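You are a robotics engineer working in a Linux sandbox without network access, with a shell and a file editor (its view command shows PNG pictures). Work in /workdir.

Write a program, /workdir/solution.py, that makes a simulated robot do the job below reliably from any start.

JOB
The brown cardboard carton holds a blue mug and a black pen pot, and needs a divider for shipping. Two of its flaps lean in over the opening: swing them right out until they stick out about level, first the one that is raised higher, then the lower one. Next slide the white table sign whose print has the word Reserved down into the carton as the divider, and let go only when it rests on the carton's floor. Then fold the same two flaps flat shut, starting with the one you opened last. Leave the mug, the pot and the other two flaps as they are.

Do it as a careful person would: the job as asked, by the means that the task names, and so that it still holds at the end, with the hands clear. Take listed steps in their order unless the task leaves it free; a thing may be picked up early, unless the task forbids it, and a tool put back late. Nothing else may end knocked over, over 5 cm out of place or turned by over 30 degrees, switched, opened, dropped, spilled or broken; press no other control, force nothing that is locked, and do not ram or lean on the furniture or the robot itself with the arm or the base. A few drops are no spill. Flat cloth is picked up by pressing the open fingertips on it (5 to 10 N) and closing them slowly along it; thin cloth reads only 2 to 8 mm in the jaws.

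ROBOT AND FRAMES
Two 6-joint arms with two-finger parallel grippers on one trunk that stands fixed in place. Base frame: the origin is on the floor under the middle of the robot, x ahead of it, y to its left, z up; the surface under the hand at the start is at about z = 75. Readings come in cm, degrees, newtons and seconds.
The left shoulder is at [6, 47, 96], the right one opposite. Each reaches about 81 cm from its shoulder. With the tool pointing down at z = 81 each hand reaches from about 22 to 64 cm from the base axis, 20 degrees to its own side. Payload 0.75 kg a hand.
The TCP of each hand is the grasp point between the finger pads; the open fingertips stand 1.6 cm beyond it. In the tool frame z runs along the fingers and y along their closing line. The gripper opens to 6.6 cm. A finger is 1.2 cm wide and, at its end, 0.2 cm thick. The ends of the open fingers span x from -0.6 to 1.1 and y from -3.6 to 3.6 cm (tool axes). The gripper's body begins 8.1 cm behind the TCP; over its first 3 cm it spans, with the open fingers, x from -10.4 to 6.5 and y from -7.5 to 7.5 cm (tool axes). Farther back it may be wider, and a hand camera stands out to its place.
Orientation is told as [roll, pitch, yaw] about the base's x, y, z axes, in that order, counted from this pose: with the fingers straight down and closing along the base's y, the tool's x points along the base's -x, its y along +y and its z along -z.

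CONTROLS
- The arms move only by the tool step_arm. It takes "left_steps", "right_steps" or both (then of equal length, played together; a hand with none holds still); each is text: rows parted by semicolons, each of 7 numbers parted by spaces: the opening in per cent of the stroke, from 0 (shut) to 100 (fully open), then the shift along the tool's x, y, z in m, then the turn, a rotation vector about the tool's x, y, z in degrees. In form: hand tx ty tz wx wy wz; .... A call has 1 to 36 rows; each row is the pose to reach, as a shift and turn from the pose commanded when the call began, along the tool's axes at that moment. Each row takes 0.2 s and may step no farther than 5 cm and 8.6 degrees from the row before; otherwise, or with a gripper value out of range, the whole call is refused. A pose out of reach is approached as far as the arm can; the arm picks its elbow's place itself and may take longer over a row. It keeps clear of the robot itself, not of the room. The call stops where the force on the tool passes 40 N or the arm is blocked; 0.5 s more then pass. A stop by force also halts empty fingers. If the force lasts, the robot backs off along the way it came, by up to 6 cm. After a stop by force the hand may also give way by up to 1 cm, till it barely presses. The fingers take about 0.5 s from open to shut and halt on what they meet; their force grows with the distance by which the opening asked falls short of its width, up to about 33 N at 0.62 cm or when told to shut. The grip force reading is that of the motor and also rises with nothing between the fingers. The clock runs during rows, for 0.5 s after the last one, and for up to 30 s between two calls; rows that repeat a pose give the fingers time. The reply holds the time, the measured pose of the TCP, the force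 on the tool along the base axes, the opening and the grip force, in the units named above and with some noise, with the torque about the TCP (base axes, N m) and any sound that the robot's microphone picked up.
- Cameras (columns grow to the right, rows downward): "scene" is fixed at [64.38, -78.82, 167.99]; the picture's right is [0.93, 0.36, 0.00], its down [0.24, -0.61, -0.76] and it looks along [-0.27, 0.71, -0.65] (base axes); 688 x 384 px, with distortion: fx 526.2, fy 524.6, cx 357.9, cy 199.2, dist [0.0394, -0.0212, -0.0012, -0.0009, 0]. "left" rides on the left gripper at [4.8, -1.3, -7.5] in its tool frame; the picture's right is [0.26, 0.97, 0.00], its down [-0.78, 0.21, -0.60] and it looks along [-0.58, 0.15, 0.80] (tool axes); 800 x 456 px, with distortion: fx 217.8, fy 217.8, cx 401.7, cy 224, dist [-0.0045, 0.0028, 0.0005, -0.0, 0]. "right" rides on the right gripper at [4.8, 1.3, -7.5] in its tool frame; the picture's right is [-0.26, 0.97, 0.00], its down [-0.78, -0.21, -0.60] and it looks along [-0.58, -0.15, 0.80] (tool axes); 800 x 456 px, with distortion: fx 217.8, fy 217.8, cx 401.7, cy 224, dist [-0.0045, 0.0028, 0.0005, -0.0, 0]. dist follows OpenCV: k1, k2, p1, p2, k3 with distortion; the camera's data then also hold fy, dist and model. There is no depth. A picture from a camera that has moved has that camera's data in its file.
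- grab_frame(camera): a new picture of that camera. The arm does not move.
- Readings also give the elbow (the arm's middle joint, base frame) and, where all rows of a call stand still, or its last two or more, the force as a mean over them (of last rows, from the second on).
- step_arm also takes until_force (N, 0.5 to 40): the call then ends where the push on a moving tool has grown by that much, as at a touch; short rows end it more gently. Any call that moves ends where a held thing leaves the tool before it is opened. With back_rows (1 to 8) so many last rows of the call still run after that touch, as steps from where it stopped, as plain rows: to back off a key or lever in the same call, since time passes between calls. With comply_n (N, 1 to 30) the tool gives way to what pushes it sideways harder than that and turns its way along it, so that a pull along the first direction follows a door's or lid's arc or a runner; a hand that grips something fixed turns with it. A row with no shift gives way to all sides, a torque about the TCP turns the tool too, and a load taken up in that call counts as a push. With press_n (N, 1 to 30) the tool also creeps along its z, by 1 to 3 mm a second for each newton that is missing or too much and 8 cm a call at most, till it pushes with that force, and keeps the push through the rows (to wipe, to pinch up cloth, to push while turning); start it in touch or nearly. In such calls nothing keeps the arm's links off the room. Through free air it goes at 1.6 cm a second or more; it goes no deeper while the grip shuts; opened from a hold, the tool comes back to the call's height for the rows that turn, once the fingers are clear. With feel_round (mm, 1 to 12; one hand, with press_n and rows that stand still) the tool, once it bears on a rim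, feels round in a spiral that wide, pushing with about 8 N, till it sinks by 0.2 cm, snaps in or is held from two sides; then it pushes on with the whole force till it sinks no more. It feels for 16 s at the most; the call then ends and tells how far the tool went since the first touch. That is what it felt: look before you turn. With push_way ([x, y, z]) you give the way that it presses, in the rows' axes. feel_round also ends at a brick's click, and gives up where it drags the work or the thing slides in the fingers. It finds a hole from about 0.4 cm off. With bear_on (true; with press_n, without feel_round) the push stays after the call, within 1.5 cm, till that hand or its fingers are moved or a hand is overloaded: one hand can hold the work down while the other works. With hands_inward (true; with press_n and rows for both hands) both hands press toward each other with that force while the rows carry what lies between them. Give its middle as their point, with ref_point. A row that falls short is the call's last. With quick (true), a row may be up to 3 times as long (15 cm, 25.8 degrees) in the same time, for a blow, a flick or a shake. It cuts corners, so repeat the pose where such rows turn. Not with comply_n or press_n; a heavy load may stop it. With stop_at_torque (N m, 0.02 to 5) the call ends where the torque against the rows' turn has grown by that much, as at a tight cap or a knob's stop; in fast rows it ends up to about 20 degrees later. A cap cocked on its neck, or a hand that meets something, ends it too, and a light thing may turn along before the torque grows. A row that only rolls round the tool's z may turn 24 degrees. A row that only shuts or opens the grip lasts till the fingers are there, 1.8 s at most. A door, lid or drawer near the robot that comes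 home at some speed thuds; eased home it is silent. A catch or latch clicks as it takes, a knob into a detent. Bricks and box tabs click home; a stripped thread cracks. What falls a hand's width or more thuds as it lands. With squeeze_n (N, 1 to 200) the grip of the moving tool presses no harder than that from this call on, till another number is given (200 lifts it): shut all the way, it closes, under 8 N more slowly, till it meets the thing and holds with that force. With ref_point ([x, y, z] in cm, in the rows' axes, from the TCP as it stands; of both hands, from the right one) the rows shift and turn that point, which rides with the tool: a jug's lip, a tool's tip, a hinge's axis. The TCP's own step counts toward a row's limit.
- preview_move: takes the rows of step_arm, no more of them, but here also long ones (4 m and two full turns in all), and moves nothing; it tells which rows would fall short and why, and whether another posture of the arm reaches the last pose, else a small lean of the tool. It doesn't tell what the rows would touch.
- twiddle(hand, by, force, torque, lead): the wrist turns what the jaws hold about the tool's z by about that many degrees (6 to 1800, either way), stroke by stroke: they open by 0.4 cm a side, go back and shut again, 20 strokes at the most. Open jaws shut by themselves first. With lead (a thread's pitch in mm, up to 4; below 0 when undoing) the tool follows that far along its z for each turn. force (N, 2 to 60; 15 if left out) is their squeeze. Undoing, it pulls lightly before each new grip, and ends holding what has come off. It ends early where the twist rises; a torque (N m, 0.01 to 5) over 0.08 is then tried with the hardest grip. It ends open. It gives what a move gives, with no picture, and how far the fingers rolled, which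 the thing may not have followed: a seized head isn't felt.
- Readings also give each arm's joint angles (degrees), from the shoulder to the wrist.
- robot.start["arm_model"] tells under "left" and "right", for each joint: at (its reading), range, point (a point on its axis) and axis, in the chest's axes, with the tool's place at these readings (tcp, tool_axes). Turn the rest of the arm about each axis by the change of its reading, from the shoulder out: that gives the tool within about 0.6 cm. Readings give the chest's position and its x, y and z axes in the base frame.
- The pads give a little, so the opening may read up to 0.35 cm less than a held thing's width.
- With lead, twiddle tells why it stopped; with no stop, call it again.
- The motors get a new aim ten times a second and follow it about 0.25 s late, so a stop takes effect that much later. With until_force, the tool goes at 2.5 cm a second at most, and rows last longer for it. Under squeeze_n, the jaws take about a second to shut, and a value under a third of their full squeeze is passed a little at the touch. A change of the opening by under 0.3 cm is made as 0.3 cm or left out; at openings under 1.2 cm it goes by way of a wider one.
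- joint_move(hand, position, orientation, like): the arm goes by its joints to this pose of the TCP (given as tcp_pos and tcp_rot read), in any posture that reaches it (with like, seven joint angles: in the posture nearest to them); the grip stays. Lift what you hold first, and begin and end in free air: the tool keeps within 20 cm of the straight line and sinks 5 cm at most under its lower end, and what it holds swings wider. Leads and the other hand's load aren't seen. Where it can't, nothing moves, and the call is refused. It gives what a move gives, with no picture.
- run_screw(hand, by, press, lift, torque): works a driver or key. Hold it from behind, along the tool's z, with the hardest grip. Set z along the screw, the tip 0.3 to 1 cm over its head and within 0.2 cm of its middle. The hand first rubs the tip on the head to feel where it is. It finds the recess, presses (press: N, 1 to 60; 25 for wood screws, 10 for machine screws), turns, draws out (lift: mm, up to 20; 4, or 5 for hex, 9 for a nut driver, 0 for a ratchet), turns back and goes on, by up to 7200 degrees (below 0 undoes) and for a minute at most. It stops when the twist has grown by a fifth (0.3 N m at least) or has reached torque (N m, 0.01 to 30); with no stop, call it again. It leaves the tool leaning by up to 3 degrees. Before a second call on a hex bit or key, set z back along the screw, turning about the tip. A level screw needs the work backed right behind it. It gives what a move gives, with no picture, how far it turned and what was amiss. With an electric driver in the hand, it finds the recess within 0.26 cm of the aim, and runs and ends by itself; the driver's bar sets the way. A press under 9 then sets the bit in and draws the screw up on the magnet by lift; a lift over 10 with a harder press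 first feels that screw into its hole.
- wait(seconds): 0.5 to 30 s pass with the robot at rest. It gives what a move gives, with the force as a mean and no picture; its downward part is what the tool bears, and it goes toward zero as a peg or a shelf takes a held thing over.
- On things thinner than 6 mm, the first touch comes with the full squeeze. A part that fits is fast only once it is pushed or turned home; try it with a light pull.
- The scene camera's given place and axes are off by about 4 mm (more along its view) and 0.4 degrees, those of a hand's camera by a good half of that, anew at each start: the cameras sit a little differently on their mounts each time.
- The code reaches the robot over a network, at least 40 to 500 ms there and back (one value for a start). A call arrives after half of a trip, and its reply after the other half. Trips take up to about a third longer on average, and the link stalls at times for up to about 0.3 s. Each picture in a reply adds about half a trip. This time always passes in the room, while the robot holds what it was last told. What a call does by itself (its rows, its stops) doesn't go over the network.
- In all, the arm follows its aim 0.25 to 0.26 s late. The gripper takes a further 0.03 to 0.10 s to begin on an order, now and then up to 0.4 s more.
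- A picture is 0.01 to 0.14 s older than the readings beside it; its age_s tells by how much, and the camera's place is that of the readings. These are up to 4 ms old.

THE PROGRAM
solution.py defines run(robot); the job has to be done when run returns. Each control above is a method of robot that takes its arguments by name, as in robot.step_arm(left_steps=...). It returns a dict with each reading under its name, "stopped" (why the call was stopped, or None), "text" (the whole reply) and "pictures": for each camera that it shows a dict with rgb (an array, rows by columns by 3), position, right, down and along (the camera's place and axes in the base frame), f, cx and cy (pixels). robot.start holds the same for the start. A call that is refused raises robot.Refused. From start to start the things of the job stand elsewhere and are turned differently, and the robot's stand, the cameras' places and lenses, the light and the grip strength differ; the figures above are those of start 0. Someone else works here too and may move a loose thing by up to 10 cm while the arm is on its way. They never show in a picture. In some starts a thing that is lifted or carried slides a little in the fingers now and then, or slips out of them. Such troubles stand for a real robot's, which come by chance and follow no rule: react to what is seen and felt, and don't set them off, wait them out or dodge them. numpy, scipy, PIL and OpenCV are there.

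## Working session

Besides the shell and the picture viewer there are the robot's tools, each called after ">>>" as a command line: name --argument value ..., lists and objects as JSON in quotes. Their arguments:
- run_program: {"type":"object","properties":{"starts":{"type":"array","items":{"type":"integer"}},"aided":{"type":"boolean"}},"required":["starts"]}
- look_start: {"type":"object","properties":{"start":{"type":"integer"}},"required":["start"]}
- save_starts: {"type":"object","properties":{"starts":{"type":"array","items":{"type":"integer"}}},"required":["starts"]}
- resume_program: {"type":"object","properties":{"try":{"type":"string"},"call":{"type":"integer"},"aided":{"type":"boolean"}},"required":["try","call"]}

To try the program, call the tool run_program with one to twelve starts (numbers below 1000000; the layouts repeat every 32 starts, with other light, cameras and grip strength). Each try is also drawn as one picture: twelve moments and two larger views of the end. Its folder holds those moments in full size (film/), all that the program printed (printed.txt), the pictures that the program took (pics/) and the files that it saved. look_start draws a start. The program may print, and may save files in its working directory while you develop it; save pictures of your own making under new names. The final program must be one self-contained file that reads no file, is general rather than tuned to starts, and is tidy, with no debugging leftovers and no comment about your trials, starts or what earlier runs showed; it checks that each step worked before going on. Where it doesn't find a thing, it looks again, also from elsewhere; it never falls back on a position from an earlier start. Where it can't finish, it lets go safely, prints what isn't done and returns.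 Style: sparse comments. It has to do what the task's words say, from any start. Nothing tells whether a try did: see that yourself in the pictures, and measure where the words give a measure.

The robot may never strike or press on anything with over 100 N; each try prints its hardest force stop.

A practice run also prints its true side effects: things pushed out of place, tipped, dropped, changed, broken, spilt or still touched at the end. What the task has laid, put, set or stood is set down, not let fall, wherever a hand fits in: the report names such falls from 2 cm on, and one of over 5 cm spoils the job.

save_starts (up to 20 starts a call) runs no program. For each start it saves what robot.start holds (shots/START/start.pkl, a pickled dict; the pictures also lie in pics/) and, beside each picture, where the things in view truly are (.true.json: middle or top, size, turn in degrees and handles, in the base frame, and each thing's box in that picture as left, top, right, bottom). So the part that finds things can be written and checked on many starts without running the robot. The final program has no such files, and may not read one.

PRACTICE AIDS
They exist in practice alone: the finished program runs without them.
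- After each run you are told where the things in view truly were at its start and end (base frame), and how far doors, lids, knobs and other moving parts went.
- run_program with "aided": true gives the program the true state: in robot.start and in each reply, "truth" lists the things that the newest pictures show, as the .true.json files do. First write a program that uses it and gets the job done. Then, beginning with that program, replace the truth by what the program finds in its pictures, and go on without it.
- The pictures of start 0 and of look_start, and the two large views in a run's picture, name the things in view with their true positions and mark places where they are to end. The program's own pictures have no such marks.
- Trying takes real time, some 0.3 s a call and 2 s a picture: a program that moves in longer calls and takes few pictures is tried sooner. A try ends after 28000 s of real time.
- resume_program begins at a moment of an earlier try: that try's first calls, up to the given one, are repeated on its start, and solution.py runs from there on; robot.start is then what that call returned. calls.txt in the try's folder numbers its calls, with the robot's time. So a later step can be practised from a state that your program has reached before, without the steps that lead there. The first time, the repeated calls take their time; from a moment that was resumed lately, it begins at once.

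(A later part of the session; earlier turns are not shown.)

```bash
cd /workdir && cat dev/p4_see.py dev/p5_move.py
```

```text
# ---------------------------------------------------------------- seeing

def camera_pose(picture):
    T = shift(*picture['position'])
    T[:3, :3] = Rotation.from_matrix(np.transpose([picture[key] for key in ('right', 'down', 'along')])).as_matrix()
    return T


class View:
    """An undistorted picture, its camera's pose, and how far that pose may be off."""
    WAYS = 12

    def __init__(self, picture, doubt, pose=None):
        self.pose = camera_pose(picture) if pose is None else pose
        self.doubt = np.repeat(doubt, 3)
        self.focal = np.array([picture['f'], picture.get('fy', picture['f'])])
        self.middle = np.array([picture['cx'], picture['cy']])
        K = np.array([[self.focal[0], 0, self.middle[0]], [0, self.focal[1], self.middle[1]], [0, 0, 1]])
        self.size = picture['rgb'].shape[1::-1]
        maps = cv2.initUndistortRectifyMap(K, np.array(picture.get('dist', np.zeros(5))), None, K, self.size, cv2.CV_32FC1)
        self.rgb = cv2.remap(picture['rgb'], *maps, cv2.INTER_LINEAR, borderMode=cv2.BORDER_REPLICATE)
        red, green, blue = cv2.split(self.rgb.astype(np.float32) + 10)
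        self.light = cv2.GaussianBlur(np.log((red + green + blue) / 3), (0, 0), 0.7)
        self.warmth = np.log(cv2.GaussianBlur(red, (0, 0), 1.1) / cv2.GaussianBlur(blue, (0, 0), 1.1))
        self.tone = np.dstack([self.light, self.warmth])
        red, green, blue = (np.log(cv2.GaussianBlur(c, (0, 0), 0.9) + 15) for c in (red, green, blue))
        ridge = cv2.morphologyEx(blue + 0.9 * red - 1.9 * green, cv2.MORPH_TOPHAT, np.ones((25, 25), np.uint8))
        self.purple = np.clip((ridge - 0.035) / 0.11, 0, 1) * np.clip((self.light - 3.1) / 0.5, 0, 1)
        self.free = np.zeros(self.light.shape, np.uint8)
        self.free[3:-3, 3:-3] = 1
        self.fitted = self._edges = None

    def hide(self, middles, radii):
        """Leave out the parts of the picture that these balls cover."""
        u, v = np.meshgrid(*(np.arange(1.5, n, 4) for n in self.size))
        rays = np.dstack([(np.dstack([u, v]) - self.middle) / self.focal, np.ones_like(u)])
        local = carry(inv(self.pose), middles)
        far = np.linalg.norm(local, axis=1)
        outside = far > radii + 1.5
        cosines = rays @ (local / far[:, None])[outside].T / np.linalg.norm(rays, axis=2, keepdims=True)
        covered = (cosines > np.sqrt(1 - (radii / far)[outside] ** 2)).any(2)
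        self.free[cv2.resize(covered.astype(np.uint8), self.size, interpolation=cv2.INTER_NEAREST) > 0] = 0

    def pixels(self, points, pose=None):
        local = carry(inv(self.pose if pose is None else pose).astype(points.dtype), points)
        depth = np.maximum(local[..., 2:], 0.01)
        return np.clip(local[..., :2] / depth * self.focal + self.middle, -2000, 3000), depth[..., 0]

    def nearest(self, at):
        """Row and column indices, clipped to the picture."""
        return tuple(np.clip(at[..., k] + 0.5, 0, self.size[k] - 1).astype(np.int32) for k in (1, 0))

    def sample(self, image, at):
        flat = at.reshape(-1, at.shape[-2], 2).astype(np.float32)
        return cv2.remap(image, flat, None, cv2.INTER_LINEAR, borderMode=cv2.BORDER_REPLICATE).reshape(at.shape[:-1] + image.shape[2:])

    def edges(self):
        """For each direction, how much more than by chance a straight edge runs near each pixel."""
        if self._edges is None:
            dx, dy = (cv2.Sobel(self.tone, cv2.CV_32F, *order) / 8 for order in ((1, 0), (0, 1)))
            layers = []
            for way in np.arange(self.WAYS) * np.pi / self.WAYS:
                c, s = np.cos(way), np.sin(way)
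                run, across = (cv2.line(np.zeros((13, 13), np.float32), (round(6 - n * a), round(6 - n * b)),
                                        (round(6 + n * a), round(6 + n * b)), 1.0) for n, a, b in ((6, c, s), (3, -s, c)))
                step = np.abs(cv2.filter2D(c * dy - s * dx, -1, run / run.sum()))
                step -= 2 * np.abs(cv2.filter2D(c * dx + s * dy, -1, run / run.sum()))
                step = np.maximum(step.max(-1), 0) ** 2
                strength = cv2.dilate(step / (step + 0.012 ** 2), across.astype(np.uint8))
                strength = cv2.GaussianBlur(strength, (0, 0), 1.5)
                layers.append((strength - 0.15 - 0.5 * cv2.blur(strength, (31, 31))) * self.free)
            self._edges = np.array(layers)
        return self._edges


def in_sight(points, eye, faces):
    """Which points no face hides from the eye; each face is flat along its own x."""
    clear = np.ones(np.broadcast_shapes(points.shape, eye.shape)[:-1], bool)
    for T, half, _ in faces:
        p, e = (np.moveaxis(v.astype(np.float32) @ T[:3, :3].T + T[:3, 3], -1, 0) for v in (points, eye))
        t = p[0] / (p[0] - e[0] + 1e-6)
        clear &= ((np.abs(p[0]) < 0.4) | (t < 0) | (t > 1)
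                  | (np.abs(p[1] + t * (e[1] - p[1])) > half[1]) | (np.abs(p[2] + t * (e[2] - p[2])) > half[2]))
    return clear


def dots(lines, count):
    """Points spread along lines, and a second point a little farther along for each."""
    t = ((np.arange(count) + 0.5) / count)[:, None]
    a, b = lines[:, :1], lines[:, 1:]
    return (a + t * (b - a)).reshape(-1, 3), (a + (t + 0.01) * (b - a)).reshape(-1, 3)


def edge_score(view, poses, lines, faces, count=6):
    """How well the picture shows the lines of a thing at each of the poses."""
    points, ahead = dots(lines, count)
    cameras = (inv(poses) @ view.pose).astype(np.float32)
    at, depth = view.pixels(points.astype(np.float32), cameras)
    run = view.pixels(ahead.astype(np.float32), cameras)[0] - at
    way = np.round(np.arctan2(run[..., 1], run[..., 0]) * View.WAYS / np.pi).astype(np.int32) % View.WAYS
    length = np.minimum(np.hypot(run[..., 0], run[..., 1]) * 100, 160) / count
    seen = in_sight(points, cameras[..., None, :3, 3], faces)
    return (view.edges()[(way,) + view.nearest(at)] * length * seen).sum(-1)


def fit(outline, state, doubt, views, reaches=(9, 6, 4, 3, 2), count=10):
    """Bring a thing's lines onto the edges in the pictures by changing its state and the cameras' poses.

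    Returns the state, its remaining doubt, the cameras' poses and the share of the lines that was found.
    """
    n = len(state)
    scale = np.concatenate([doubt] + [view.doubt for view in views])
    x = np.zeros(len(scale))

    def now(x):
        v = x * scale
        return state + v[:n], [view.pose @ twist(v[n + 6 * k:n + 6 * k + 6]) for k, view in enumerate(views)]

    for reach in np.repeat(reaches, 2):
        current, cameras = now(x)
        lines, darker, faces = outline(current)
        points, ahead = dots(lines, count)
        darker = points + np.repeat(darker, count, 0)
        nudged = np.array([dots(outline(current + 0.01 * step)[0], count)[0] for step in np.diag(doubt)])
        rows, errors, weights, shares = [], [], [], []
        for k, (view, camera) in enumerate(zip(views, cameras)):
            at, depth = view.pixels(points, camera)
            run = view.pixels(ahead, camera)[0] - at
            length = np.linalg.norm(run, axis=1) + 1e-9
            run /= length[:, None]
            normal = run[:, ::-1] * [-1, 1]
            seen = in_sight(points, camera[:3, 3], faces) & (view.free[view.nearest(at)] > 0) & (depth > 3)
            offsets = np.arange(-reach - 1, reach + 1.1, 0.5)
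            grid = (at[:, None, None] + offsets[:, None, None] * normal[:, None, None]
                    + np.arange(-3, 4)[:, None] * run[:, None, None])
            tone = view.sample(view.tone, grid.reshape(len(at), -1, 2)).reshape(grid.shape).mean(2)
            slope = (tone[:, 4:] - tone[:, :-4]) / 2
            offsets = offsets[2:-2]
            strength = np.linalg.norm(slope, axis=-1)
            peak = np.pad((strength[:, 1:-1] >= strength[:, 2:]) & (strength[:, 1:-1] >= strength[:, :-2]), ((0, 0), (1, 1)))
            polarity = ((view.pixels(darker, camera)[0] - at) * normal).sum(1, keepdims=True)
            peak &= polarity * slope[..., 0] < 1e-9
            merit = peak * strength / (strength + 0.03) * np.exp(-(offsets / reach) ** 2)
            best = merit.argmax(1)
            strength = (strength * peak)[np.arange(len(at)), best] ** 2
            found = strength / (strength + 0.012 ** 2) * seen
            J = np.zeros((len(at), len(x)))
            J[:, :n] = ((view.pixels(nudged, camera)[0] - at) * normal).sum(-1).T / 0.01
            moved = np.array([camera @ twist(0.01 * step) for step in np.diag(view.doubt)])
            J[:, n + 6 * k:n + 6 * k + 6] = ((view.pixels(points, moved)[0] - at) * normal).sum(-1).T / 0.01
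            extent = np.minimum(length * 100 / count, 12) / 12
            noise = np.hypot(0.7, 0.15 * view.focal[0] / depth)
            rows.append(J / noise[:, None])
            errors.append(offsets[best] / noise)
            weights.append(found * extent * 0.4)
            shares.append([(found * extent * (np.abs(errors[-1]) < 1.6)).sum(), (seen * extent).sum()])
        J, error, weight = np.vstack(rows), np.concatenate(errors), np.concatenate(weights)
        step = np.zeros(len(x))
        for _ in range(4):
            w = weight / (1 + ((error - J @ step) / (0.4 * reach)) ** 2) ** 2
            H = J.T @ (J * w[:, None]) + np.eye(len(x))
            step = np.linalg.solve(H, J.T @ (w * error) - x)
        x += step
    current, cameras = now(x)
    return current, np.sqrt(np.diag(np.linalg.inv(H)))[:n] * doubt, cameras, np.array(shares)


def carton_outline(state):
    carton = Carton(*state)
    a, b, h = Carton.HALF_X, Carton.HALF_Y, Carton.HEIGHT
    foot = carry(carton.pose, np.array([[a, -b, 0], [a, b, 0], [-a, b, 0], [-a, -b, 0]]))
    lines = [[p, q] for p, q in zip(foot, np.roll(foot, 1, 0))] + [[p, p + (h - 0.5) * UP] for p in foot]
    for i, (_, _, _, half, length) in enumerate(Carton.FLAPS):
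        corners = carry(carton.flap(i), np.array([[0, -half, 0], [0, -half, length], [0, half, length], [0, half, 0]]))
        lines += [[p, q] for p, q in zip(corners, np.roll(corners, 1, 0))]
    return np.array(lines), np.zeros((len(lines), 3)), carton.faces()


def desk_outline(state):
    desk = Desk(*state)
    turns = np.radians(np.arange(0, 361, 30))
    rim = np.c_[Desk.RADIUS * np.cos(turns), Desk.RADIUS * np.sin(turns), Desk.SHELF + 0 * turns]
    lines = list(zip(rim, rim[1:]))
    for a, b in Desk.SCREENS:
        lines += [([0, y, Desk.RAIL], [0, y, Desk.TOP - 2]) for y in (a, b)]
        lines += [([0, y, z], [0, (a + b) / 2, z]) for y in (a, b) for z in (Desk.RAIL, Desk.TOP)]
    lines += [([x, y, 0], [x, y + 40, 0]) for x in (-Desk.HALF, Desk.HALF) for y in range(-80, 120, 40)]
    return carry(desk.pose, np.array(lines, float)), np.zeros((len(lines), 3)), desk.faces()


def sign_outline(T, faces):
    """The borders of the sign's card and of its two bands."""
    a, (z0, z1, z2, z3) = Sign.HALF, Sign.BANDS
    lines = [([x, 0, z], [0, 0, z]) for z in Sign.BANDS for x in (-a, a)]
    lines += [([x, 0, low], [x, 0, high]) for x in (-a, a) for low, high in ((z0, 5.6), (5.6, z3))]
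    darker = np.outer([1, 1, -1, -1, 1, 1, -1, -1, 0, 0, 0, 0], 0.1 * T[:3, 2])
    return carry(T, np.array(lines, float)), darker, faces


def sign_score(view, poses, faces, slack=0):
    """How much of a pale card between two purple bands the picture shows at each pose."""
    columns = np.array([-11, -9.4, -7.5, -4, 0, 4, 7.5, 9.4, 11])
    rows = np.array([np.mean(Sign.BANDS[:2]), 3.2, 7.4, np.mean(Sign.BANDS[2:])])
    points = np.stack(np.broadcast_arrays(columns[:, None], 0, rows), -1).reshape(-1, 3)
    at = view.pixels(points.astype(np.float32), (inv(poses) @ view.pose).astype(np.float32))[0]
    at = at.reshape(len(poses), len(columns), len(rows), 2)
    pixel = view.nearest(at)
    purple = cv2.dilate(view.purple, np.ones((2 * slack + 1,) * 2, np.uint8))[pixel]
    along, up = at[:, -1, 1] - at[:, 0, 1], at[:, 4, 3] - at[:, 4, 0]
    tall = np.abs(along[:, 0] * up[:, 1] - along[:, 1] * up[:, 0]) / (np.hypot(*along.T) + 1e-6)
    light = view.light[pixel]
    flaw = view.purple[pixel][..., 1:3].mean(-1) + np.clip(2 * np.abs(light[..., 1] - light[..., 2]) - 0.3, 0, 1)
    flaw += np.clip(3 * (light[..., [0, 3]].min(-1) - light[..., 1:3].min(-1)), 0, 1)
    bands = 0.35 * (purple[..., 0] + purple[..., 3]) + 0.3 * np.minimum(purple[..., 0], purple[..., 3])
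    inside = np.maximum(bands - 0.6 * flaw * np.clip((tall - 8) / 12, 0, 1)[:, None], 0) - 0.2
    worth = np.where(np.abs(columns) < Sign.HALF, inside, -view.purple[pixel][..., [0, 3]].mean(-1))
    worth *= view.free[pixel].all(-1) * np.clip(tall / 20, 0.3, 1)[:, None]
    hopeful = np.flatnonzero((worth.max(1) > 0.1) | (len(poses) < 3000))
    worth[hopeful] *= in_sight(carry(poses[hopeful], points[1::4]), view.pose[:3, 3], faces)
    return worth.sum(1)


def word_match(view, T, word='Reserved'):
    """How well some part of the sign's line of print matches the word."""
    side = np.sign((view.pose[:3, 3] - T[:3, 3]) @ T[:3, 1])
    x, z = np.meshgrid(np.arange(-10, 10, 0.1) * -side, np.arange(6.9, 3.6, -0.1))
    strip = view.sample(view.light, view.pixels(carry(T, np.dstack([x, 0 * x, z])), view.fitted)[0])
    font = ImageFont.load_default(80)
    page = Image.new('L', (int(font.getlength(word)) + 24, 88), 255)
    ImageDraw.Draw(page).text((12, 72), word, 0, font, 'ls', stroke_width=1)

    def detail(image):
        image = cv2.GaussianBlur(image, (0, 0), 0.9)
        return image - cv2.blur(image, (15, 1))

    best = -1.0
    for width in np.geomspace(45, 85, 28):
        size = round(width), round(width * page.height / page.width)
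        ink = cv2.resize(np.array(page, np.float32), size, interpolation=cv2.INTER_AREA)
        best = max(best, cv2.matchTemplate(detail(strip), detail(ink), cv2.TM_CCOEFF_NORMED).max())
    return best


def on_desk(X):
    return shift(X[..., 0], X[..., 1], TABLE) @ spin(2, X[..., 2])


def grid(*ranges):
    return np.stack(np.meshgrid(*(np.arange(*r) for r in ranges)), -1).reshape(-1, len(ranges)).astype(float)


def scores(score, X):
    return np.concatenate([score(X[k:k + 4000]) for k in range(0, len(X), 4000)])


def share(found):
    return found[:, 0].sum() / (found[:, 1].sum() + 5)


def search_carton(views, places, angles):
    """The place (x, y, yaw) at which the pictures best show a carton with about these flap angles."""
    lines, _, faces = carton_outline([0, 0, 0, *angles])
    return places[scores(lambda X: sum(edge_score(view, on_desk(X) @ shift(z=-TABLE), lines, faces) for view in views),
                         places).argmax()]


def search_flap(views, carton, i):
    """The angle at which the pictures best show flap i."""
    angles, totals = np.arange(-90, 112, 2.0), []
    for angle in angles:
        lines, _, faces = carton_outline(carton.with_flap(i, angle).state)
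        totals.append(sum(edge_score(view, np.eye(4)[None], lines, faces, 10)[0] for view in views))
    return angles[np.argmax(totals)]


def turn_onto(view, carton):
    """Turn a camera whose aim is off by some degrees till its picture fits the carton."""
    lines, _, faces = carton_outline(carton.state)
    poses = view.pose @ np.array([twist(np.r_[0, 0, 0, turn]) for turn in grid(*[(-10.5, 11, 1.5)] * 2, (-10, 11, 2))])
    view.pose = poses[edge_score(view, view.pose @ inv(poses), lines, faces, 10).argmax()]


def fit_sign(views, T, doubt, faces):
    """The sign's pose near T, the share of its lines that was found and the doubt that is left."""
    loose = np.flatnonzero(np.asarray(doubt) > 0.5)
    span = 2.0 * np.asarray(doubt)[loose]

    def poses(X):
        V = np.zeros((len(X), 6))
        V[:, loose] = X
        return T @ shift(*V[:, :3].T) @ spin(2, V[:, 5]) @ spin(1, V[:, 4]) @ spin(0, V[:, 3])

    def cost(X):
        return 0.3 * ((X / span) ** 2).sum(1) - sum(sign_score(view, poses(X), faces, 1) for view in views)

    start = poses(minimise(cost, -span, span, 60, 25, 0 * span)[0][None])[0]
    helpful = [view for view in views if sign_score(view, start[None], faces, 2)[0] > 0.8]
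    if not helpful:
        return T, 0.0, np.asarray(doubt)
    state, left, cameras, found = fit(lambda v: sign_outline(T @ twist(v), faces), untwist(inv(T) @ start),
                                      np.asarray(doubt, float), helpful, (5, 4, 3, 2))
    for view, camera in zip(helpful, cameras):
        view.fitted = camera
    return T @ twist(state), share(found), left
# ---------------------------------------------------------------- moving

class Hand(Arm):
    """An arm under control. Its joints are the true ones: the readings plus offsets that the cameras tell."""
    PARK = np.array([-10.0, -35.0, 100.0, 0.0, 110.0, -10.0])
    DOWN = spin(1, 180)

    def __init__(self, robot, side):
        super().__init__(robot.start, side)
        self.robot, self.offset, self.opening, self.held = robot, np.zeros(6), self.OPEN, None
        self.read(robot.start)
        self.mount = inv(self.tool(self.q)) @ camera_pose(robot.start['pictures'][side])
        self.goal, self.way, self.trim = self.q, np.zeros(6), np.zeros(6)

    def read(self, reply):
        T = shift(*reply[self.side + '_tcp_pos'])
        T[:3, :3] = Rotation.from_euler('xyz', reply[self.side + '_tcp_rot'], degrees=True).as_matrix()
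        self.reading = T @ self.DOWN
        self.q = np.delete(reply[self.side + '_joint angles'], 2) + self.offset
        self.width, self.force = reply[self.side + '_width'], np.array(reply[self.side + '_contact_force'])

    def recalibrate(self, offset):
        self.q, self.goal, self.offset = self.q + offset - self.offset, self.goal + offset - self.offset, offset

    def body(self):
        return self.shape(self.opening if self.held is None else 0.4, self.held)

    def solids(self):
        return [block(middle, middle, padding=radius) for middle, radius in zip(*self.balls(self.q, self.shape(self.width)))]

    def command(self, q):
        """Joints to ask for so that the soft arm, with its sag and friction, ends up at q."""
        out = self.stretch(q)
        sag = np.array([0, 0.033 * out - 0.25, 0.33, 0, 0, 0])
        friction = np.array([0.2, 0.4 + 0.013 * out, 0.38, 0.18, 0.22, 0.18])
        return q - self.offset - sag + friction * self.way + self.trim

    def anchor(self):
        """Give an absolute command, so that the pose from which rows count is known."""
        joints = self.command(self.goal)
        self.aim = self.tool(joints)
        turn = Rotation.from_matrix((self.aim @ self.DOWN)[:3, :3]).as_euler('xyz', degrees=True)
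        try:
            self.read(self.robot.joint_move(hand=self.side, position=self.aim[:3, 3].tolist(), orientation=turn.tolist(),
                                            like=np.insert(joints, 2, 0).tolist()))
        except self.robot.Refused:
            self.aim = self.reading

    def send(self, commands, **options):
        """Play rows of joints. Returns why the call ended early, if it did."""
        poses = self.tool(np.array(commands))
        rows = ['%.1f %.5f %.5f %.5f %.3f %.3f %.3f' % (100 * self.opening / self.OPEN, *v[:3] / 100, *v[3:])
                for v in map(untwist, inv(self.aim) @ poses)]
        reply = self.robot.step_arm(**{self.side + '_steps': ';'.join(rows)}, **options)
        self.read(reply)
        self.aim = poses[-1]
        short = 'out of reach' in reply['text']
        if reply['stopped'] or short:
            self.aim, self.goal, self.way, self.trim = self.reading, self.q, np.zeros(6), np.zeros(6)
            if not reply['stopped']:
                self.anchor()
            return reply['stopped'] or 'a pose was out of reach'

    def follow(self, path, pace=3.0, **options):
        """Go along a joint path by about pace cm a row. Returns why it ended early, if it did."""
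        path = np.vstack([self.goal, path])
        T = self.tool(path)
        far, turn = np.transpose([apart(a, b) for a, b in zip(T, T[1:])])
        time = np.max([far / pace, turn / min(5.0, 2.2 * pace), np.abs(np.diff(path, axis=0)).max(1) / 7], 0)
        time = np.r_[0, np.cumsum(time + 1e-6)]
        beats = np.linspace(0, time[-1], int(np.ceil(time[-1])) + 1)[1:]
        steps = np.transpose([np.interp(beats, time, joint) for joint in path.T])
        for k in range(0, len(steps), 28):
            commands = []
            for q in steps[k:k + 28]:
                self.way += np.clip((q - self.goal) / 0.15, np.maximum(-1 - self.way, -1.2), np.minimum(1 - self.way, 1.2))
                self.goal = q
                commands.append(self.command(q))
            stopped = self.send(commands, **options)
            if stopped:
                return stopped

    def move(self, path, pace=3.0):
        stopped = self.follow(path, pace)
        if stopped:
            raise Setback('the %s arm was stopped: %s' % (self.side, stopped))

    def line(self, T):
        """Joint path that takes the tool straight to T."""
        here = self.tool(self.goal)
        v = untwist(inv(here) @ T)
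        return self.solve(np.array([here @ twist(v * t) for t in np.linspace(0, 1, 9)[1:]]))[0]

    def go(self, q, solids, pace=3.0):
        """Go to the joints q by a way that keeps clear of the solids."""
        if np.abs(q - self.goal).max() < 0.5:
            return
        best = None
        for seed in range(4):
            path, gap = plan_transit(self, self.goal, q, self.body(), solids, seed)
            margin = gap.min() - min(gap[0] - 0.3, gap[-1] - 0.3, 2.5)
            if best is None or margin > best[0]:
                best = margin, path
            if margin > 0:
                break
        if best[0] < -2.0:
            raise Setback('the %s arm has no free way' % self.side)
        self.trim = np.zeros(6)
        self.move(best[1], pace)

    def settle(self):
        """Trim the command till the joints are where they should be."""
        for _ in range(3):
            far, turn = apart(self.tool(self.q), self.tool(self.goal))
            if far < 0.3 and turn < 1.0:
                break
            error = self.q - self.goal
            off = np.abs(error) > 0.2
            self.way = np.where(off, -np.sign(error), self.way)
            self.trim = np.clip(self.trim - 0.8 * error * off, -1.5, 1.5)
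            self.send([self.command(self.goal)] * 2)

    def jaws(self, opening):
        if opening != self.opening:
            self.opening = opening
            self.send([self.command(self.goal)] * 4)
```

```bash
cd /workdir && cat dev/p6_job.py dev/dbg.py
```

```text
# ---------------------------------------------------------------- the job

class Job:
    OPEN = (98.0, 72.0)            # level; the second flap's fold goes no farther
    LEANING = (-45, -45, 3, 128)   # the flaps as the job describes them, to begin a search from
    STANDING = (2.0, 2.0, 0.05, 0.1, 0.1, 6.0)

    def __init__(self, robot):
        self.robot = robot
        self.hands = [Hand(robot, 'left'), Hand(robot, 'right')]
        self.scene, self.calibrated = camera_pose(robot.start['pictures']['scene']), False
        self.carton = self.desk = self.sign = None
        self.looks = 0

    # ---- what is known

    def other(self, hand):
        return self.hands[hand is self.hands[0]]

    def holder(self):
        return next((hand for hand in self.hands if hand.held is not None), None)

    def sign_pose(self):
        holder = self.holder()
        return self.sign if holder is None else holder.tool(holder.q) @ holder.held

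    def room(self):
        """Fixed obstacles; what has not been seen yet is given a wide berth."""
        solids = STAND + (self.desk.solids() if self.desk else [block([64, -200, 0], [200, 200, 110])])
        if self.sign is None:
            solids = solids + [block([0, -200, 0], [200, 200, TABLE + Sign.HEIGHT if self.carton else 104])]
        return solids

    def solids(self, hand):
        solids, other = self.room() + (self.carton.solids() if self.carton else []), self.other(hand)
        if self.sign is not None and hand.held is None:
            solids += Sign.solids(self.sign_pose())
        if self.carton and np.abs(other.goal - other.offset - Hand.PARK).max() > 10:
            solids += other.solids()
        return solids

    def faces(self):
        return self.carton.faces() + (self.desk.faces() if self.desk else [])

    # ---- looking

    def view(self, hand=None):
        """A new picture from that hand's camera or else from the scene camera."""
        name = hand.side if hand else 'scene'
        picture = self.robot.grab_frame(camera=name)['pictures'][name]
        if hand is None:
            view = View(picture, (0.15, 0.1) if self.calibrated else (0.4, 0.4), self.scene)
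        else:
            view = View(picture, (0.35, 0.7) if self.calibrated else (1.5, 3.0), hand.tool(hand.q) @ hand.mount)
            view.joints = hand.q - hand.offset
        view.hand = hand
        for each in self.hands:
            view.hide(*each.balls(each.q, each.shape(each.width)))
        return view

    def go(self, hand, q):
        hand.go(q, self.solids(hand), 3.0 if hand.held is None else 2.0)

    def park(self, hand):
        self.go(hand, Hand.PARK + hand.offset)

    def look(self, hands, points, far, facing=UP, earlier=(), faces=None):
        """Take a picture of the points with whichever of the hands can do it best."""
        self.looks += 1
        places = [view.pose[:3, 3] for view in earlier]
        plans = [plan_look(hand, points, far, facing, self.faces() if faces is None else faces, self.solids(hand), places, self.looks)
                 for hand in hands]
        best = np.argmin([cost for _, cost in plans])
        hand = hands[best]
        self.go(hand, plans[best][0])
        hand.opening = 0.0
        hand.send([hand.command(hand.goal)] * 3)
        return self.view(hand)

    def look_at_carton(self, hand, earlier=()):
        corners = grid((-12, 13, 24), (-12, 13, 24), (6, 19, 12))
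        return self.look([hand], carry(self.carton.pose, corners), 45, UP, earlier, [])

    def look_at_sign(self, hands, T, earlier=(), far=26):
        return self.look(hands, carry(T, grid((-10, 11, 10), (0, 1), (1.5, 11, 8.5))), far, T[:3, 1], earlier)

    def desk_spots(self):
        """Patches of the desk to look at in turn, each with the hand on its side."""
        for y, x in ((25, 45), (-20, 48), (55, 45), (-55, 45), (15, 58), (30, 32), (-25, 32), (0, 40)):
            yield self.hands[y < 0], grid((-10, 11, 20), (-18, 19, 18), (0, 1)) + [x, y, TABLE + 5]

    def find_carton(self):
        spots, view = self.desk_spots(), self.view()
        while True:
            place = search_carton([view], grid((28, 74, 2), (-56, 40, 2), (0, 360, 5)), self.LEANING)
            carton = Carton(*place, *self.LEANING)
            if view.hand:
                turn_onto(view, carton)
            for i in (0, 1):
                carton = carton.with_flap(i, search_flap([view], carton, i))
            state, _, _, found = fit(carton_outline, carton.state, np.array([3, 3, 6, 6, 6, 3, 3.0]), [view])
            if share(found) > 0.7 and found[0, 0] > 50:
                self.carton = Carton(*state)
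                return
            hand, spot = next(spots, (None, None))
            if hand is None:
                raise Trouble('the carton was not found')
            self.park(self.other(hand))
            view = self.look([hand], spot, 45, faces=[])

    def calibrate(self):
        """Find the joints' offsets and the scene camera's true pose from pictures of the carton."""
        views = [self.view()]
        for hand in self.hands:
            good = []
            for _ in range(6):
                view = self.look_at_carton(hand, [view for view in views if view.hand is hand])
                turn_onto(view, self.carton)
                _, _, (view.pose,), found = fit(carton_outline, self.carton.state, np.array([1e-3] * 3 + [2] * 4), [view])
                if share(found) > 0.7 and found[0, 0] > 35:
                    good.append(view)
                    views.append(view)
                if len(good) == 3:
                    break
            self.park(hand)
        views[0].doubt = np.repeat([1.5, 1.5], 3)
        state, _, cameras, _ = fit(carton_outline, self.carton.state, np.array([1e-3] * 3 + [3] * 4), views, (6, 4, 3, 2))
        rim = shift(z=Carton.HEIGHT)
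        measured = inv(np.array(cameras)) @ Carton(*state).pose @ rim
        doubt = np.r_[3, 3, 3, [0.4] * 6, [0.6, 0.6, 0.6, 3, 3, 3] * 2]

        def poses(x):
            offsets = dict(zip(self.hands, x[9:].reshape(2, 6)))
            return [view.hand.tool(view.joints + offsets[view.hand]) @ view.hand.mount if view.hand
                    else self.scene @ twist(x[3:9]) for view in views]

        def misfit(x):
            expected = inv(np.array(poses(x))) @ on_desk(state[:3] + x[:3]) @ rim
            errors = np.array([untwist(T) for T in inv(measured) @ expected]) / [0.4, 0.4, 0.4, 0.9, 0.9, 0.9]
            return np.r_[x / doubt, (errors / (1 + (errors / 3) ** 2) ** 0.25).ravel()]

        x = least_squares(misfit, 0 * doubt).x
        for view, pose in zip(views, poses(x)):
            view.pose, view.doubt = pose, np.repeat([0.35, 0.7], 3)
        for hand, offset in zip(self.hands, x[9:].reshape(2, 6)):
            hand.recalibrate(offset)
        self.carton = Carton(*state[:3] + x[:3], *state[3:])
        self.scene = views[0].pose = self.carton.pose @ rim @ inv(measured[0])
        self.calibrated = True
        return views

    def find_desk(self, views):
        lines, _, faces = desk_outline([0, 0, 0])
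        places = grid((60, 110, 1.0), (-70, 10, 1.0), (0, 1))
        totals = scores(lambda X: sum(edge_score(view, on_desk(X) @ shift(z=-TABLE), lines, faces) for view in views), places)
        self.desk = Desk(*fit(desk_outline, places[totals.argmax()], np.array([2, 2, 0.5]), views, (5, 4, 3))[0])

    def sign_candidates(self, views, places):
        """Poses of standing signs in the pictures, the clearest first."""
        places = places[distance(on_desk(places)[:, :3, 3] + 5 * UP, self.carton.solids()) > 2]
        faces = self.faces()
        totals = scores(lambda X: sum(np.maximum(sign_score(view, on_desk(X), faces, 3), -0.5) for view in views), places)
        for _ in range(3):
            place = places[totals.argmax()]
            if totals.max() < 1.0:
                return
            totals[np.hypot(*(places - place)[:, :2].T) < 9] = -9
            T, found, left = fit_sign(views, on_desk(place), self.STANDING, faces)
            if found > 0.6:
                yield T

    def inspect_sign(self, T, legible):
        """Look at a standing sign from close by. Returns its pose and how well it shows the word."""
        views, match = [], 0.0
        for _ in range(3):
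            view = self.look_at_sign([hand for hand in self.hands if np.linalg.norm(T[:3, 3] - hand.shoulder) < 95], T, views)
            views.append(view)
            for T in self.sign_candidates([view], grid((-12, 13, 1.2), (-12, 13, 1.2), (0, 180, 6)) + [*T[:2, 3], 0]):
                T, found, left = fit_sign(views + [self.view()], T, self.STANDING, self.faces())
                match = max(match, word_match(view, T))
                if found > 0.75 and left[:2].max() < 0.8 and match >= legible:
                    return T, match
                break
            self.park(self.other(view.hand))
        return (T, match) if match else (None, 0.0)

    def find_sign(self, views):
        """Search the part of the desk that the arms reach for the sign with the word on it."""
        places = grid((20, 85, 1.2), (-80, 80, 1.2), (0, 180, 6))
        places = places[(places[:, 0] < self.desk.pose[0, 3] - 3) & (np.hypot(places[:, 0], np.abs(places[:, 1]) - 47) < 82)]
        spots, read = self.desk_spots(), []
        while True:
            for T in self.sign_candidates(views, places):
                if all(apart(T, known)[0] > 8 for known, _ in read):
                    T, match = self.inspect_sign(T, 0.6)
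                    if T is not None:
                        read.append((T, match))
                    if match >= 0.6:
                        self.sign = T
                        return
            hand, spot = next(spots, (None, None))
            if hand is None:
                break
            self.park(self.other(hand))
            views = [self.view(), self.look([hand], spot, 40)]
        if not read:
            raise Trouble('the sign was not found')
        self.sign = max(read, key=lambda pair: pair[1])[0]

    def track_carton(self, views, flap=None):
        """Update the carton from the pictures; it may have been moved. Returns whether they show it well."""
        best = None
        for far in (0, 13):
            carton = self.carton
            if far:
                near = grid((-far, far + 1, 1.5), (-far, far + 1, 1.5), (-32, 33, 4)) + carton.state[:3]
                carton = Carton(*search_carton(views, near, carton.angles), *carton.angles)
            if flap is not None:
                carton = carton.with_flap(flap, search_flap(views, carton, flap))
            state, left, _, found = fit(carton_outline, carton.state, np.array([1.5, 1.5, 3, 4, 4, 2, 2.0]), views, (6, 4, 3, 2))
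            if best is None or found[:, 0].sum() > 1.1 * best[2][:, 0].sum():
                best = state, left, found
            if share(found) > 0.78:
                break
        state, left, found = best
        good = share(found) > 0.65 and found[:, 0].sum() > 40 and (flap is None or left[3 + flap] < 2.5)
        if good:
            self.carton = Carton(*state)
        return good

    def see_carton(self, hand, flap=None):
        views = []
        for _ in range(4):
            views.append(self.look_at_carton(hand, views))
            if self.track_carton(views + [self.view()], flap):
                return
            self.park(hand)
            hand = self.other(hand) if self.other(hand).held is None else hand
        raise Trouble('the carton cannot be made out')

    def survey(self):
        for hand in self.hands:
            hand.anchor()
            self.park(hand)
        self.find_carton()
        views = self.calibrate()
        self.find_desk(views)
        self.find_sign(views)

    # ---- the flaps

    def stroke(self, i, goal):
        """One stroke of flap i toward the goal. Returns the hand that made it."""
        before = self.carton
        _, hand, finger, path, end = plan_swing(self.hands, before, i, goal, self.room() + Sign.solids(self.sign))
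        self.park(self.other(hand))
        hand.jaws(Arm.OPEN * abs(finger))
        self.go(hand, path[0])
        hand.settle()
        self.track_carton([self.view(), self.view(hand)])
        if np.hypot(*(self.carton.state - before.state)[:2]) > 1.5:
            return hand
        self.carton = before.with_flap(i, max(end, -90))
        stopped = hand.follow(path[1:-3], 1.5) or hand.follow(path[-3:-1], 0.3)
        if stopped:
            self.carton = before.with_flap(i, np.interp(np.abs(path - hand.q).sum(1).argmin(), [1, 25], [before.angles[i], end]))
        else:
            hand.move(path[-1:], 1.0)
        return hand

    def swing(self, i, goal, slack):
        for _ in range(8):
            if (goal - self.carton.angles[i]) * np.sign(goal) < slack:
                return
            self.see_carton(self.stroke(i, goal - 1.5 * (goal < 0)), i)
        raise Trouble('a flap stays at %.0f degrees' % self.carton.angles[i])

    # ---- the sign

    def see_held(self, holder):
        """Measure how the sign sits in the hand, with the other hand's camera. Returns its pose."""
        views, T = [], self.sign_pose()
        for _ in range(3):
            views.append(self.look_at_sign([self.other(holder)], T, views, 30))
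            T, found, left = fit_sign(views + [self.view()], T, (1.5, 0.45, 1.5, 1.5, 7.0, 1.5), self.faces())
            if found > 0.7 and left[4] < 2.5:
                holder.held = inv(holder.tool(holder.q)) @ T
                break
        return T

    def grasp(self, hand, T):
        """From its place in front of the grip pose T, take hold of the sign."""
        hand.move(hand.line(T), 1.0)
        hand.settle()
        hand.jaws(0.0)
        if not 0.12 < hand.width < 1.0:
            hand.jaws(Arm.OPEN)
            hand.move(hand.line(T @ shift(z=-6)), 1.5)
            raise Setback('the fingers missed the sign')

    def pick(self):
        self.sign = self.inspect_sign(self.sign, 0)[0]
        _, hand, grip, placer, last_grip = plan_sign(self.hands, self.sign, self.carton, self.room())
        self.park(self.other(hand))
        hand.jaws(Arm.OPEN)
        self.go(hand, hand.solve(self.sign @ grip @ shift(z=-6))[0])
        hand.settle()
        self.grasp(hand, self.sign @ grip)
        hand.held = inv(hand.tool(hand.q)) @ self.sign
        hand.move(hand.line(shift(z=0.6) @ hand.tool(hand.goal)), 0.5)
        hand.move(hand.line(way_out(self.sign, self.carton) @ hand.tool(hand.goal)), 1.0)
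        hand.move(hand.line(shift(z=2.5) @ hand.tool(hand.goal)), 1.0)
        return hand, placer, last_grip

    def hand_over(self, giver, taker, grip):
        T = plan_handover(giver, giver.held, taker, grip, self.room() + self.carton.solids())[0]
        self.go(giver, giver.solve(T @ inv(giver.held))[0])
        T = self.see_held(giver)
        taker.jaws(Arm.OPEN)
        self.go(taker, taker.solve(T @ grip @ shift(z=-7))[0])
        taker.settle()
        self.grasp(taker, T @ grip)
        giver.held, taker.held = None, inv(taker.tool(taker.q)) @ T
        giver.jaws(4.0)
        giver.move(giver.line(giver.tool(giver.goal) @ shift(z=-6)), 1.5)
        self.see_held(taker)
        self.park(giver)

    def insert(self, hand):
        self.track_carton([self.view()])
        place = place_costs(hand, inv(hand.held)[None], self.carton, self.room(), 3000)[0][0]
        T = place @ inv(hand.held)
        self.go(hand, hand.solve(shift(z=3) @ T)[0])
        hand.settle()
        hand.move(hand.line(shift(z=1.5) @ T), 0.5)
        for z in np.arange(1.0, -2.1, -0.5):
            hand.move(hand.line(shift(z=z) @ T), 0.5)
            print('down', z, hand.tool(hand.q)[:3, 3] - T[:3, 3], hand.force)
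        hand.jaws(3.5)
        hand.held, self.sign = None, on_desk(np.r_[place[:2, 3], np.degrees(np.arctan2(place[1, 0], place[0, 0]))]) @ shift(z=Carton.FLOOR)
        hand.move(hand.line(T @ shift(z=-5)), 1.0)

    def place_sign(self):
        hand, placer, grip = self.pick()
        if placer is not hand:
            self.hand_over(hand, placer, grip)
        self.insert(placer)
        self.see_carton(placer)

    def run(self):
        self.survey()
        order = np.argsort(-self.carton.angles[:2])
        for i in order:
            self.swing(i, self.OPEN[i], 4.0)
        self.place_sign()
        for i in order[::-1]:
            self.swing(i, -90.0, 3.0)
        for hand in self.hands:
            self.park(hand)


def run(robot):
    Job(robot).run()


# ---- development harness
import pickle, time, traceback, functools
np.set_printoptions(linewidth=200, precision=1, suppress=True)
class Spy:
    def __init__(s, robot):
        s.r = robot; s.start = robot.start; s.Refused = robot.Refused; s.n = 0; s.t = 0; s.truth = {}; s.note(robot.start)
    def note(s, r):
        s.t = r.get('t', s.t)
        for t in r.get('truth', []) or []:
            if t['name'] == 'table sign' and t['centre'][0] > 78: continue
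            s.truth[t['name']] = t
    def __getattr__(s, k):
        def call(**kw):
            s.n += 1
            r = getattr(s.r, k)(**kw); s.note(r)
            extra = [l for l in r['text'].split('\n') if not l.startswith(('t:', 'left_', 'right_', 'chest', 'left joints', 'right joints'))]
            if k != 'grab_frame' and (r['stopped'] or extra): print('  !! call', s.n, k, extra)
            return r
        return call
VIEWS = []; EVENTS = []
def vs_truth(job):
    t = job.robot.truth; out = ''
    if 'carton near flap' in t and 'carton far flap' in t and job.carton:
        a, b = np.array(t['carton near flap']['pivot']), np.array(t['carton far flap']['pivot'])
        e = job.carton.state[:3] - [*((a + b) / 2)[:2], np.degrees(np.arctan2(*(b - a)[[1, 0]])) - 90]; e[2] = (e[2] + 180) % 360 - 180
        out += ' dC %s true %s' % (e, [t['carton %s flap' % k]['now'] for k in ('near', 'far', 'wall') if 'carton %s flap' % k in t])
    if 'table sign' in t and job.sign is not None:
        g = t['table sign']; S = job.sign_pose(); c = carry(S, np.array([[0, 0, 5.4]]))[0]
        out += ' dS %s yaw %.0f tilt %.0f/%s' % (c - g['centre'], (np.degrees(np.arctan2(S[1, 0], S[0, 0])) - g['yaw'] + 90) % 180 - 90, np.degrees(np.arccos(min(1, S[2, 2]))), g['tilt'])
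    return out
def wrap(name):
    f = getattr(Job, name)
    @functools.wraps(f)
    def g(job, *a, **k):
        t0 = time.time(); r = 'raised'
        try:
            r = f(job, *a, **k); return r
        finally:
            C = job.carton.state if job.carton else None
            show = r if isinstance(r, (bool, np.bool_, str)) else getattr(r, 'side', '')
            print('%4d %4.0fs %s%s %s C %s%s [%.0fs]' % (job.robot.n, job.robot.t, name, tuple(round(x) for x in a if isinstance(x, (int, float, np.integer))), show, C, vs_truth(job), time.time() - t0))
            EVENTS.append(dict(n=job.robot.n, name=name, carton=C, sign=job.sign_pose(), desk=job.desk and job.desk.pose, offsets=[h.offset for h in job.hands], q=[h.q for h in job.hands], held=[h.held for h in job.hands], truth=dict(job.robot.truth)))
            if name == 'calibrate': print('     offsets', [h.offset for h in job.hands], 'scene', untwist(inv(camera_pose(job.robot.start['pictures']['scene'])) @ job.scene), len(r))
            if name == 'find_desk': print('     desk', job.desk.pose[:2, 3])
    setattr(Job, name, g)
for _n in WRAP if 'WRAP' in globals() else [n for n in 'find_carton calibrate find_desk find_sign inspect_sign track_carton stroke see_held grasp pick hand_over insert recover check_sign'.split() if hasattr(Job, n)]: wrap(_n)
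_view = Job.view
def view(job, hand=None):
    v = _view(job, hand)
    VIEWS.append(dict(n=job.robot.n, cam=hand.side if hand else 'scene', pose=v.pose, doubt=v.doubt, q=[h.q for h in job.hands], width=[h.width for h in job.hands], carton=job.carton and job.carton.state, sign=job.sign_pose(), truth=dict(job.robot.truth)))
    return v
Job.view = view
def spy(name, fmt):
    f = globals()[name]
    def g(*a, **k):
        r = f(*a, **k); print('       ', name, fmt(r, a)); return r
    globals()[name] = g
spy('word_match', lambda r, a: '%.2f' % r)
spy('fit_sign', lambda r, a: '%s share %.2f left %s' % (untwist(r[0]), r[1], r[2]))
spy('plan_swing', lambda r, a: 'cost %.1f %s finger %d to %.0f' % (r[0], r[1].side, r[2], r[4]))
spy('plan_sign', lambda r, a: 'cost %.1f %s %s %s %s' % (r[0], r[1].side, r[2][:3, 3], r[3].side, r[4] is not None and r[4][:3, 3]))
spy('plan_handover', lambda r, a: '%s cost %.1f' % (untwist(r[0]), r[1]))
_run = run
def run(robot):
    try: _run(Spy(robot))
    except Exception: print(traceback.format_exc()[-1200:])
    finally: pickle.dump((VIEWS, EVENTS), open('log.pkl', 'wb'))
```

```bash
cd /workdir && ls runs | tail -5; cat runs/009_start1/printed.txt; ls runs/009_start1
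```

```text
007_start1
008_start1
008_start13
008_start7
009_start1
   6   15s find_carton()  C [ 49.7 -17.1 238.9 -36.6 -69.8   1.4 127.1] dC [-0.1  0.4 -0.4] true [-35.1, -60.2, 3.0] [6s]
  27   76s calibrate()  C [ 50.6 -17.8 238.7 -36.  -68.6   1.2 127.6] dC [ 0.8 -0.3 -0.6] true [-35.1, -60.2, 3.0] [76s]
     offsets [array([-1. , -0.3,  0.2,  4.7, -2.6,  3.4]), array([-0.9, -0.3, -0.5,  2.1, -1.1,  0.4])] scene [ 0.1  0.2 -0.4 -0.6  0.1  0.1] 7
  27   76s find_desk()  C [ 50.6 -17.8 238.7 -36.  -68.6   1.2 127.6] dC [ 0.8 -0.3 -0.6] true [-35.1, -60.2, 3.0] [2s]
     desk [ 85.8 -20.7]
        fit_sign [54.1 21.6 75.   0.  -0.  13.6] share 0.89 left [0.7 0.9 0.  0.1 0.1 1.2]
        fit_sign [54.2 19.9 75.  -0.  -0.  14. ] share 0.87 left [0.5 0.5 0.  0.1 0.1 1.1]
        fit_sign [53.7 21.  75.  -0.  -0.  14.1] share 0.92 left [0.3 0.3 0.  0.1 0.1 0.9]
        word_match 0.67
  31   95s inspect_sign(1,)  C [ 50.6 -17.8 238.7 -36.  -68.6   1.2 127.6] dC [ 0.8 -0.3 -0.6] true [-35.1, -60.2, 3.0] [19s]
  31   95s find_sign()  C [ 50.6 -17.8 238.7 -36.  -68.6   1.2 127.6] dC [ 0.8 -0.3 -0.6] true [-35.1, -60.2, 3.0] dS [ 1.1 -0.8 -0. ] yaw 0 tilt 0/0 [28s]
        plan_swing cost 0.0 right finger 0 to 98
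  35  110s track_carton() True C [ 50.7 -17.9 238.8 -35.  -71.    1.1 127.2] dC [ 0.9 -0.4 -0.6] true [-35.1, -60.2, 3.0] dS [ 1.1 -0.8 -0. ] yaw 0 tilt 0/0 [5s]
  38  120s stroke(0, 98) right C [ 50.6 -17.8 238.7  98.  -68.6   1.2 127.6] dC [ 0.8 -0.3 -0.6] true [103.8, -60.3, 3.0] dS [ 1.1 -0.8 -0. ] yaw 0 tilt 0/0 [34s]
  42  126s track_carton(0,) True C [ 50.7 -17.9 238.5 103.7 -69.2   1.3 127.5] dC [ 0.9 -0.4 -0.8] true [103.8, -60.3, 3.0] dS [ 1.1 -0.8 -0. ] yaw 0 tilt 0/0 [3s]
        plan_swing cost 0.5 right finger 0 to 72
  46  139s track_carton() True C [ 50.6 -17.9 238.7 103.6 -68.3   1.2 127.5] dC [ 0.8 -0.4 -0.6] true [103.8, -60.3, 3.0] dS [ 1.1 -0.8 -0. ] yaw 0 tilt 0/0 [0s]
  49  149s stroke(1, 72) right C [ 50.7 -17.9 238.5 103.7  72.    1.3 127.5] dC [ 0.8 -0.4 -0.7] true [104.0, 68.0, 3.0] dS [ 1.1 -0.8 -0. ] yaw 0 tilt 0/0 [32s]
  53  157s track_carton(1,) True C [ 50.5 -17.7 238.7 104.9  67.1   3.5 127.8] dC [ 0.6 -0.2 -0.5] true [104.0, 68.0, 3.0] dS [ 1.1 -0.8 -0. ] yaw 0 tilt 0/0 [3s]
        plan_swing cost 0.0 right finger 0 to 72
  57  170s track_carton() True C [ 50.4 -17.5 238.8 104.1  67.3   3.4 127.7] dC [ 0.5 -0.  -0.4] true [104.0, 68.0, 3.0] dS [ 1.1 -0.8 -0. ] yaw 0 tilt 0/0 [0s]
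  60  174s stroke(1, 72) right C [ 50.5 -17.7 238.7 104.9  72.    3.5 127.8] dC [ 0.7 -0.2 -0.6] true [104.1, 68.6, 3.0] dS [ 1.1 -0.8 -0. ] yaw 0 tilt 0/0 [20s]
  64  179s track_carton(1,) True C [ 50.4 -17.5 238.9 104.9  68.2   3.2 127.8] dC [ 0.6 -0.  -0.4] true [104.1, 68.6, 3.0] dS [ 1.1 -0.8 -0. ] yaw 0 tilt 0/0 [3s]
        fit_sign [53.4 21.1 75.  -0.  -0.  14.3] share 0.90 left [0.5 0.4 0.  0.1 0.1 1.1]
        fit_sign [53.6 21.4 75.  -0.  -0.  14. ] share 0.94 left [0.3 0.3 0.  0.1 0.1 0.9]
        word_match 0.69
  68  190s inspect_sign(0,)  C [ 50.4 -17.5 238.9 104.9  68.2   3.2 127.8] dC [ 0.6 -0.  -0.4] true [104.1, 68.6, 3.0] dS [ 1.1 -0.8 -0. ] yaw 0 tilt 0/0 [13s]
        plan_sign cost 7.1 left [-6.   0.   8.8] right [4.  0.  7.6]
  73  212s grasp()  C [ 50.4 -17.5 238.9 104.9  68.2   3.2 127.8] dC [ 0.6 -0.  -0.4] true [104.1, 68.6, 3.0] dS [ 0.9 -0.3 -0. ] yaw -1 tilt 0/0 [4s]
  76  215s pick()  C [ 50.4 -17.5 238.9 104.9  68.2   3.2 127.8] dC [ 0.6 -0.  -0.4] true [104.1, 68.6, 3.0] dS [ 0.9 -0.3 -0.2] yaw -1 tilt 1/1 [41s]
        plan_handover [  22.6    2.2   89.3    0.4    0.3 -127.5] cost 0.4
        fit_sign [  22.9    3.4   89.4    1.     2.4 -128.1] share 0.91 left [0.5 0.4 0.5 1.1 1.3 1.1]
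  82  234s see_held()  C [ 50.4 -17.5 238.9 104.9  68.2   3.2 127.8] dC [ 0.6 -0.  -0.4] true [104.1, 68.6, 3.0] dS [1.  0.2 0.6] yaw -1 tilt 2/1 [15s]
  87  251s grasp()  C [ 50.4 -17.5 238.9 104.9  68.2   3.2 127.8] dC [ 0.6 -0.  -0.4] true [104.1, 68.6, 3.0] dS [1.  0.3 0.8] yaw -2 tilt 2/2 [6s]
        fit_sign [  22.8    3.1   88.2    3.4    5.7 -131. ] share 0.61 left [0.3 0.3 0.3 1.  0.8 0.8]
        fit_sign [  22.9    2.7   88.1   -0.3    5.4 -129.9] share 0.62 left [0.3 0.3 0.3 1.  0.8 0.7]
        fit_sign [  23.1    2.2   88.1   -0.3   -1.4 -128.4] share 0.90 left [0.2 0.2 0.3 0.6 0.6 0.5]
 101  276s see_held()  C [ 50.4 -17.5 238.9 104.9  68.2   3.2 127.8] dC [ 0.6 -0.  -0.4] true [104.1, 68.6, 3.0] dS [ 1.  -0.3  0.3] yaw -1 tilt 1/0 [39s]
 102  283s hand_over()  C [ 50.4 -17.5 238.9 104.9  68.2   3.2 127.8] dC [ 0.6 -0.  -0.4] true [104.1, 68.6, 3.0] dS [ 1.  -0.2  0.4] yaw -1 tilt 1/0 [110s]
 103  283s track_carton() True C [ 50.4 -17.7 238.9 104.9  67.9   3.2 127.7] dC [ 0.6 -0.2 -0.4] true [104.1, 68.6, 3.0] dS [ 1.  -0.2  0.4] yaw -1 tilt 1/0 [0s]
down 1.0 [-0.1  0.2  1. ] [1.6 1.1 4.5]
down 0.5 [-0.2  0.2  0.4] [2.5 1.4 4.2]
down 0.0 [-0.2  0.1 -0.1] [1.5 1.8 5.3]
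down -0.5 [-0.1  0.2 -0.4] [2.2 3.2 8.2]
down -1.0 [ 0.1  0.2 -0.5] [3.1 1.2 9.4]
down -1.5 [ 0.2  0.2 -0.7] [ 4.8  3.1 13.4]
down -2.0 [ 0.3  0.3 -0.7] [ 4.4  2.5 17.5]
 114  303s insert()  C [ 50.4 -17.7 238.9 104.9  67.9   3.2 127.7] dC [ 0.6 -0.2 -0.4] true [104.2, 68.7, 3.0] dS [-0.3 -0.5  0. ] yaw -2 tilt 0/0 [31s]
 118  310s track_carton() True C [ 50.4 -17.4 238.8 105.3  68.6   3.6 127.9] dC [ 0.6  0.1 -0.6] true [104.2, 68.7, 3.0] dS [-0.3 -0.5  0. ] yaw -2 tilt 0/0 [0s]
        plan_swing cost 3.1 right finger 0 to 15
 121  329s track_carton() True C [ 50.4 -17.7 238.9 105.1  67.9   3.3 127.9] dC [ 0.6 -0.2 -0.4] true [104.2, 68.7, 3.0] dS [-0.3 -0.5  0. ] yaw -2 tilt 0/0 [0s]
 124  335s stroke(1, -92) right C [ 50.4 -17.4 238.8 105.3  15.3   3.6 127.9] dC [ 0.6  0.1 -0.6] true [104.3, 15.3, 3.0] dS [-0.3 -0.5  0. ] yaw -2 tilt 0/0 [37s]
 128  342s track_carton(1,) True C [ 50.7 -17.7 238.8 104.2  15.1   3.3 127.9] dC [ 0.9 -0.2 -0.5] true [104.3, 15.3, 3.0] dS [-0.3 -0.5  0. ] yaw -2 tilt 0/0 [2s]
        plan_swing cost 0.9 right finger 1 to -92
 133  356s track_carton() True C [ 50.7 -17.9 238.9 103.6  14.9   3.3 127.7] dC [ 0.9 -0.4 -0.4] true [104.3, 15.3, 3.0] dS [-0.3 -0.5  0. ] yaw -2 tilt 0/0 [0s]
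 137  368s stroke(1, -92) right C [ 50.7 -17.7 238.8 104.2 -90.    3.3 127.9] dC [ 0.9 -0.2 -0.5] true [104.5, -90.0, 3.1] dS [-0.3 -0.5  0. ] yaw -2 tilt 0/0 [33s]
 141  374s track_carton(1,) True C [ 50.7 -17.7 238.7 104.6 -89.7   3.3 128.1] dC [ 0.9 -0.2 -0.6] true [104.5, -90.0, 3.1] dS [-0.3 -0.5  0. ] yaw -2 tilt 0/0 [2s]
        plan_swing cost 1.1 right finger 1 to -92
 146  393s track_carton() True C [ 50.6 -17.8 238.9 104.3 -89.7   3.3 128.1] dC [ 0.8 -0.3 -0.4] true [104.5, -90.0, 3.1] dS [-0.3 -0.5  0. ] yaw -2 tilt 0/0 [0s]
  !! call 148 step_arm ['heard: thud']
 149  404s stroke(0, -92) right C [ 50.7 -17.7 238.7 -90.  -89.7   3.3 128.1] dC [ 0.9 -0.2 -0.6] true [-90.0, -90.0, 3.1] dS [-0.3 -0.5  0. ] yaw -2 tilt 0/0 [35s]
 153  410s track_carton(0,) True C [ 50.6 -17.8 238.8 -88.6 -89.8   3.3 128.2] dC [ 0.8 -0.3 -0.5] true [-90.0, -90.0, 3.1] dS [-0.3 -0.5  0. ] yaw -2 tilt 0/0 [2s]
calls.txt
film
film.png
log.pkl
pics
printed.txt
solution.py
```

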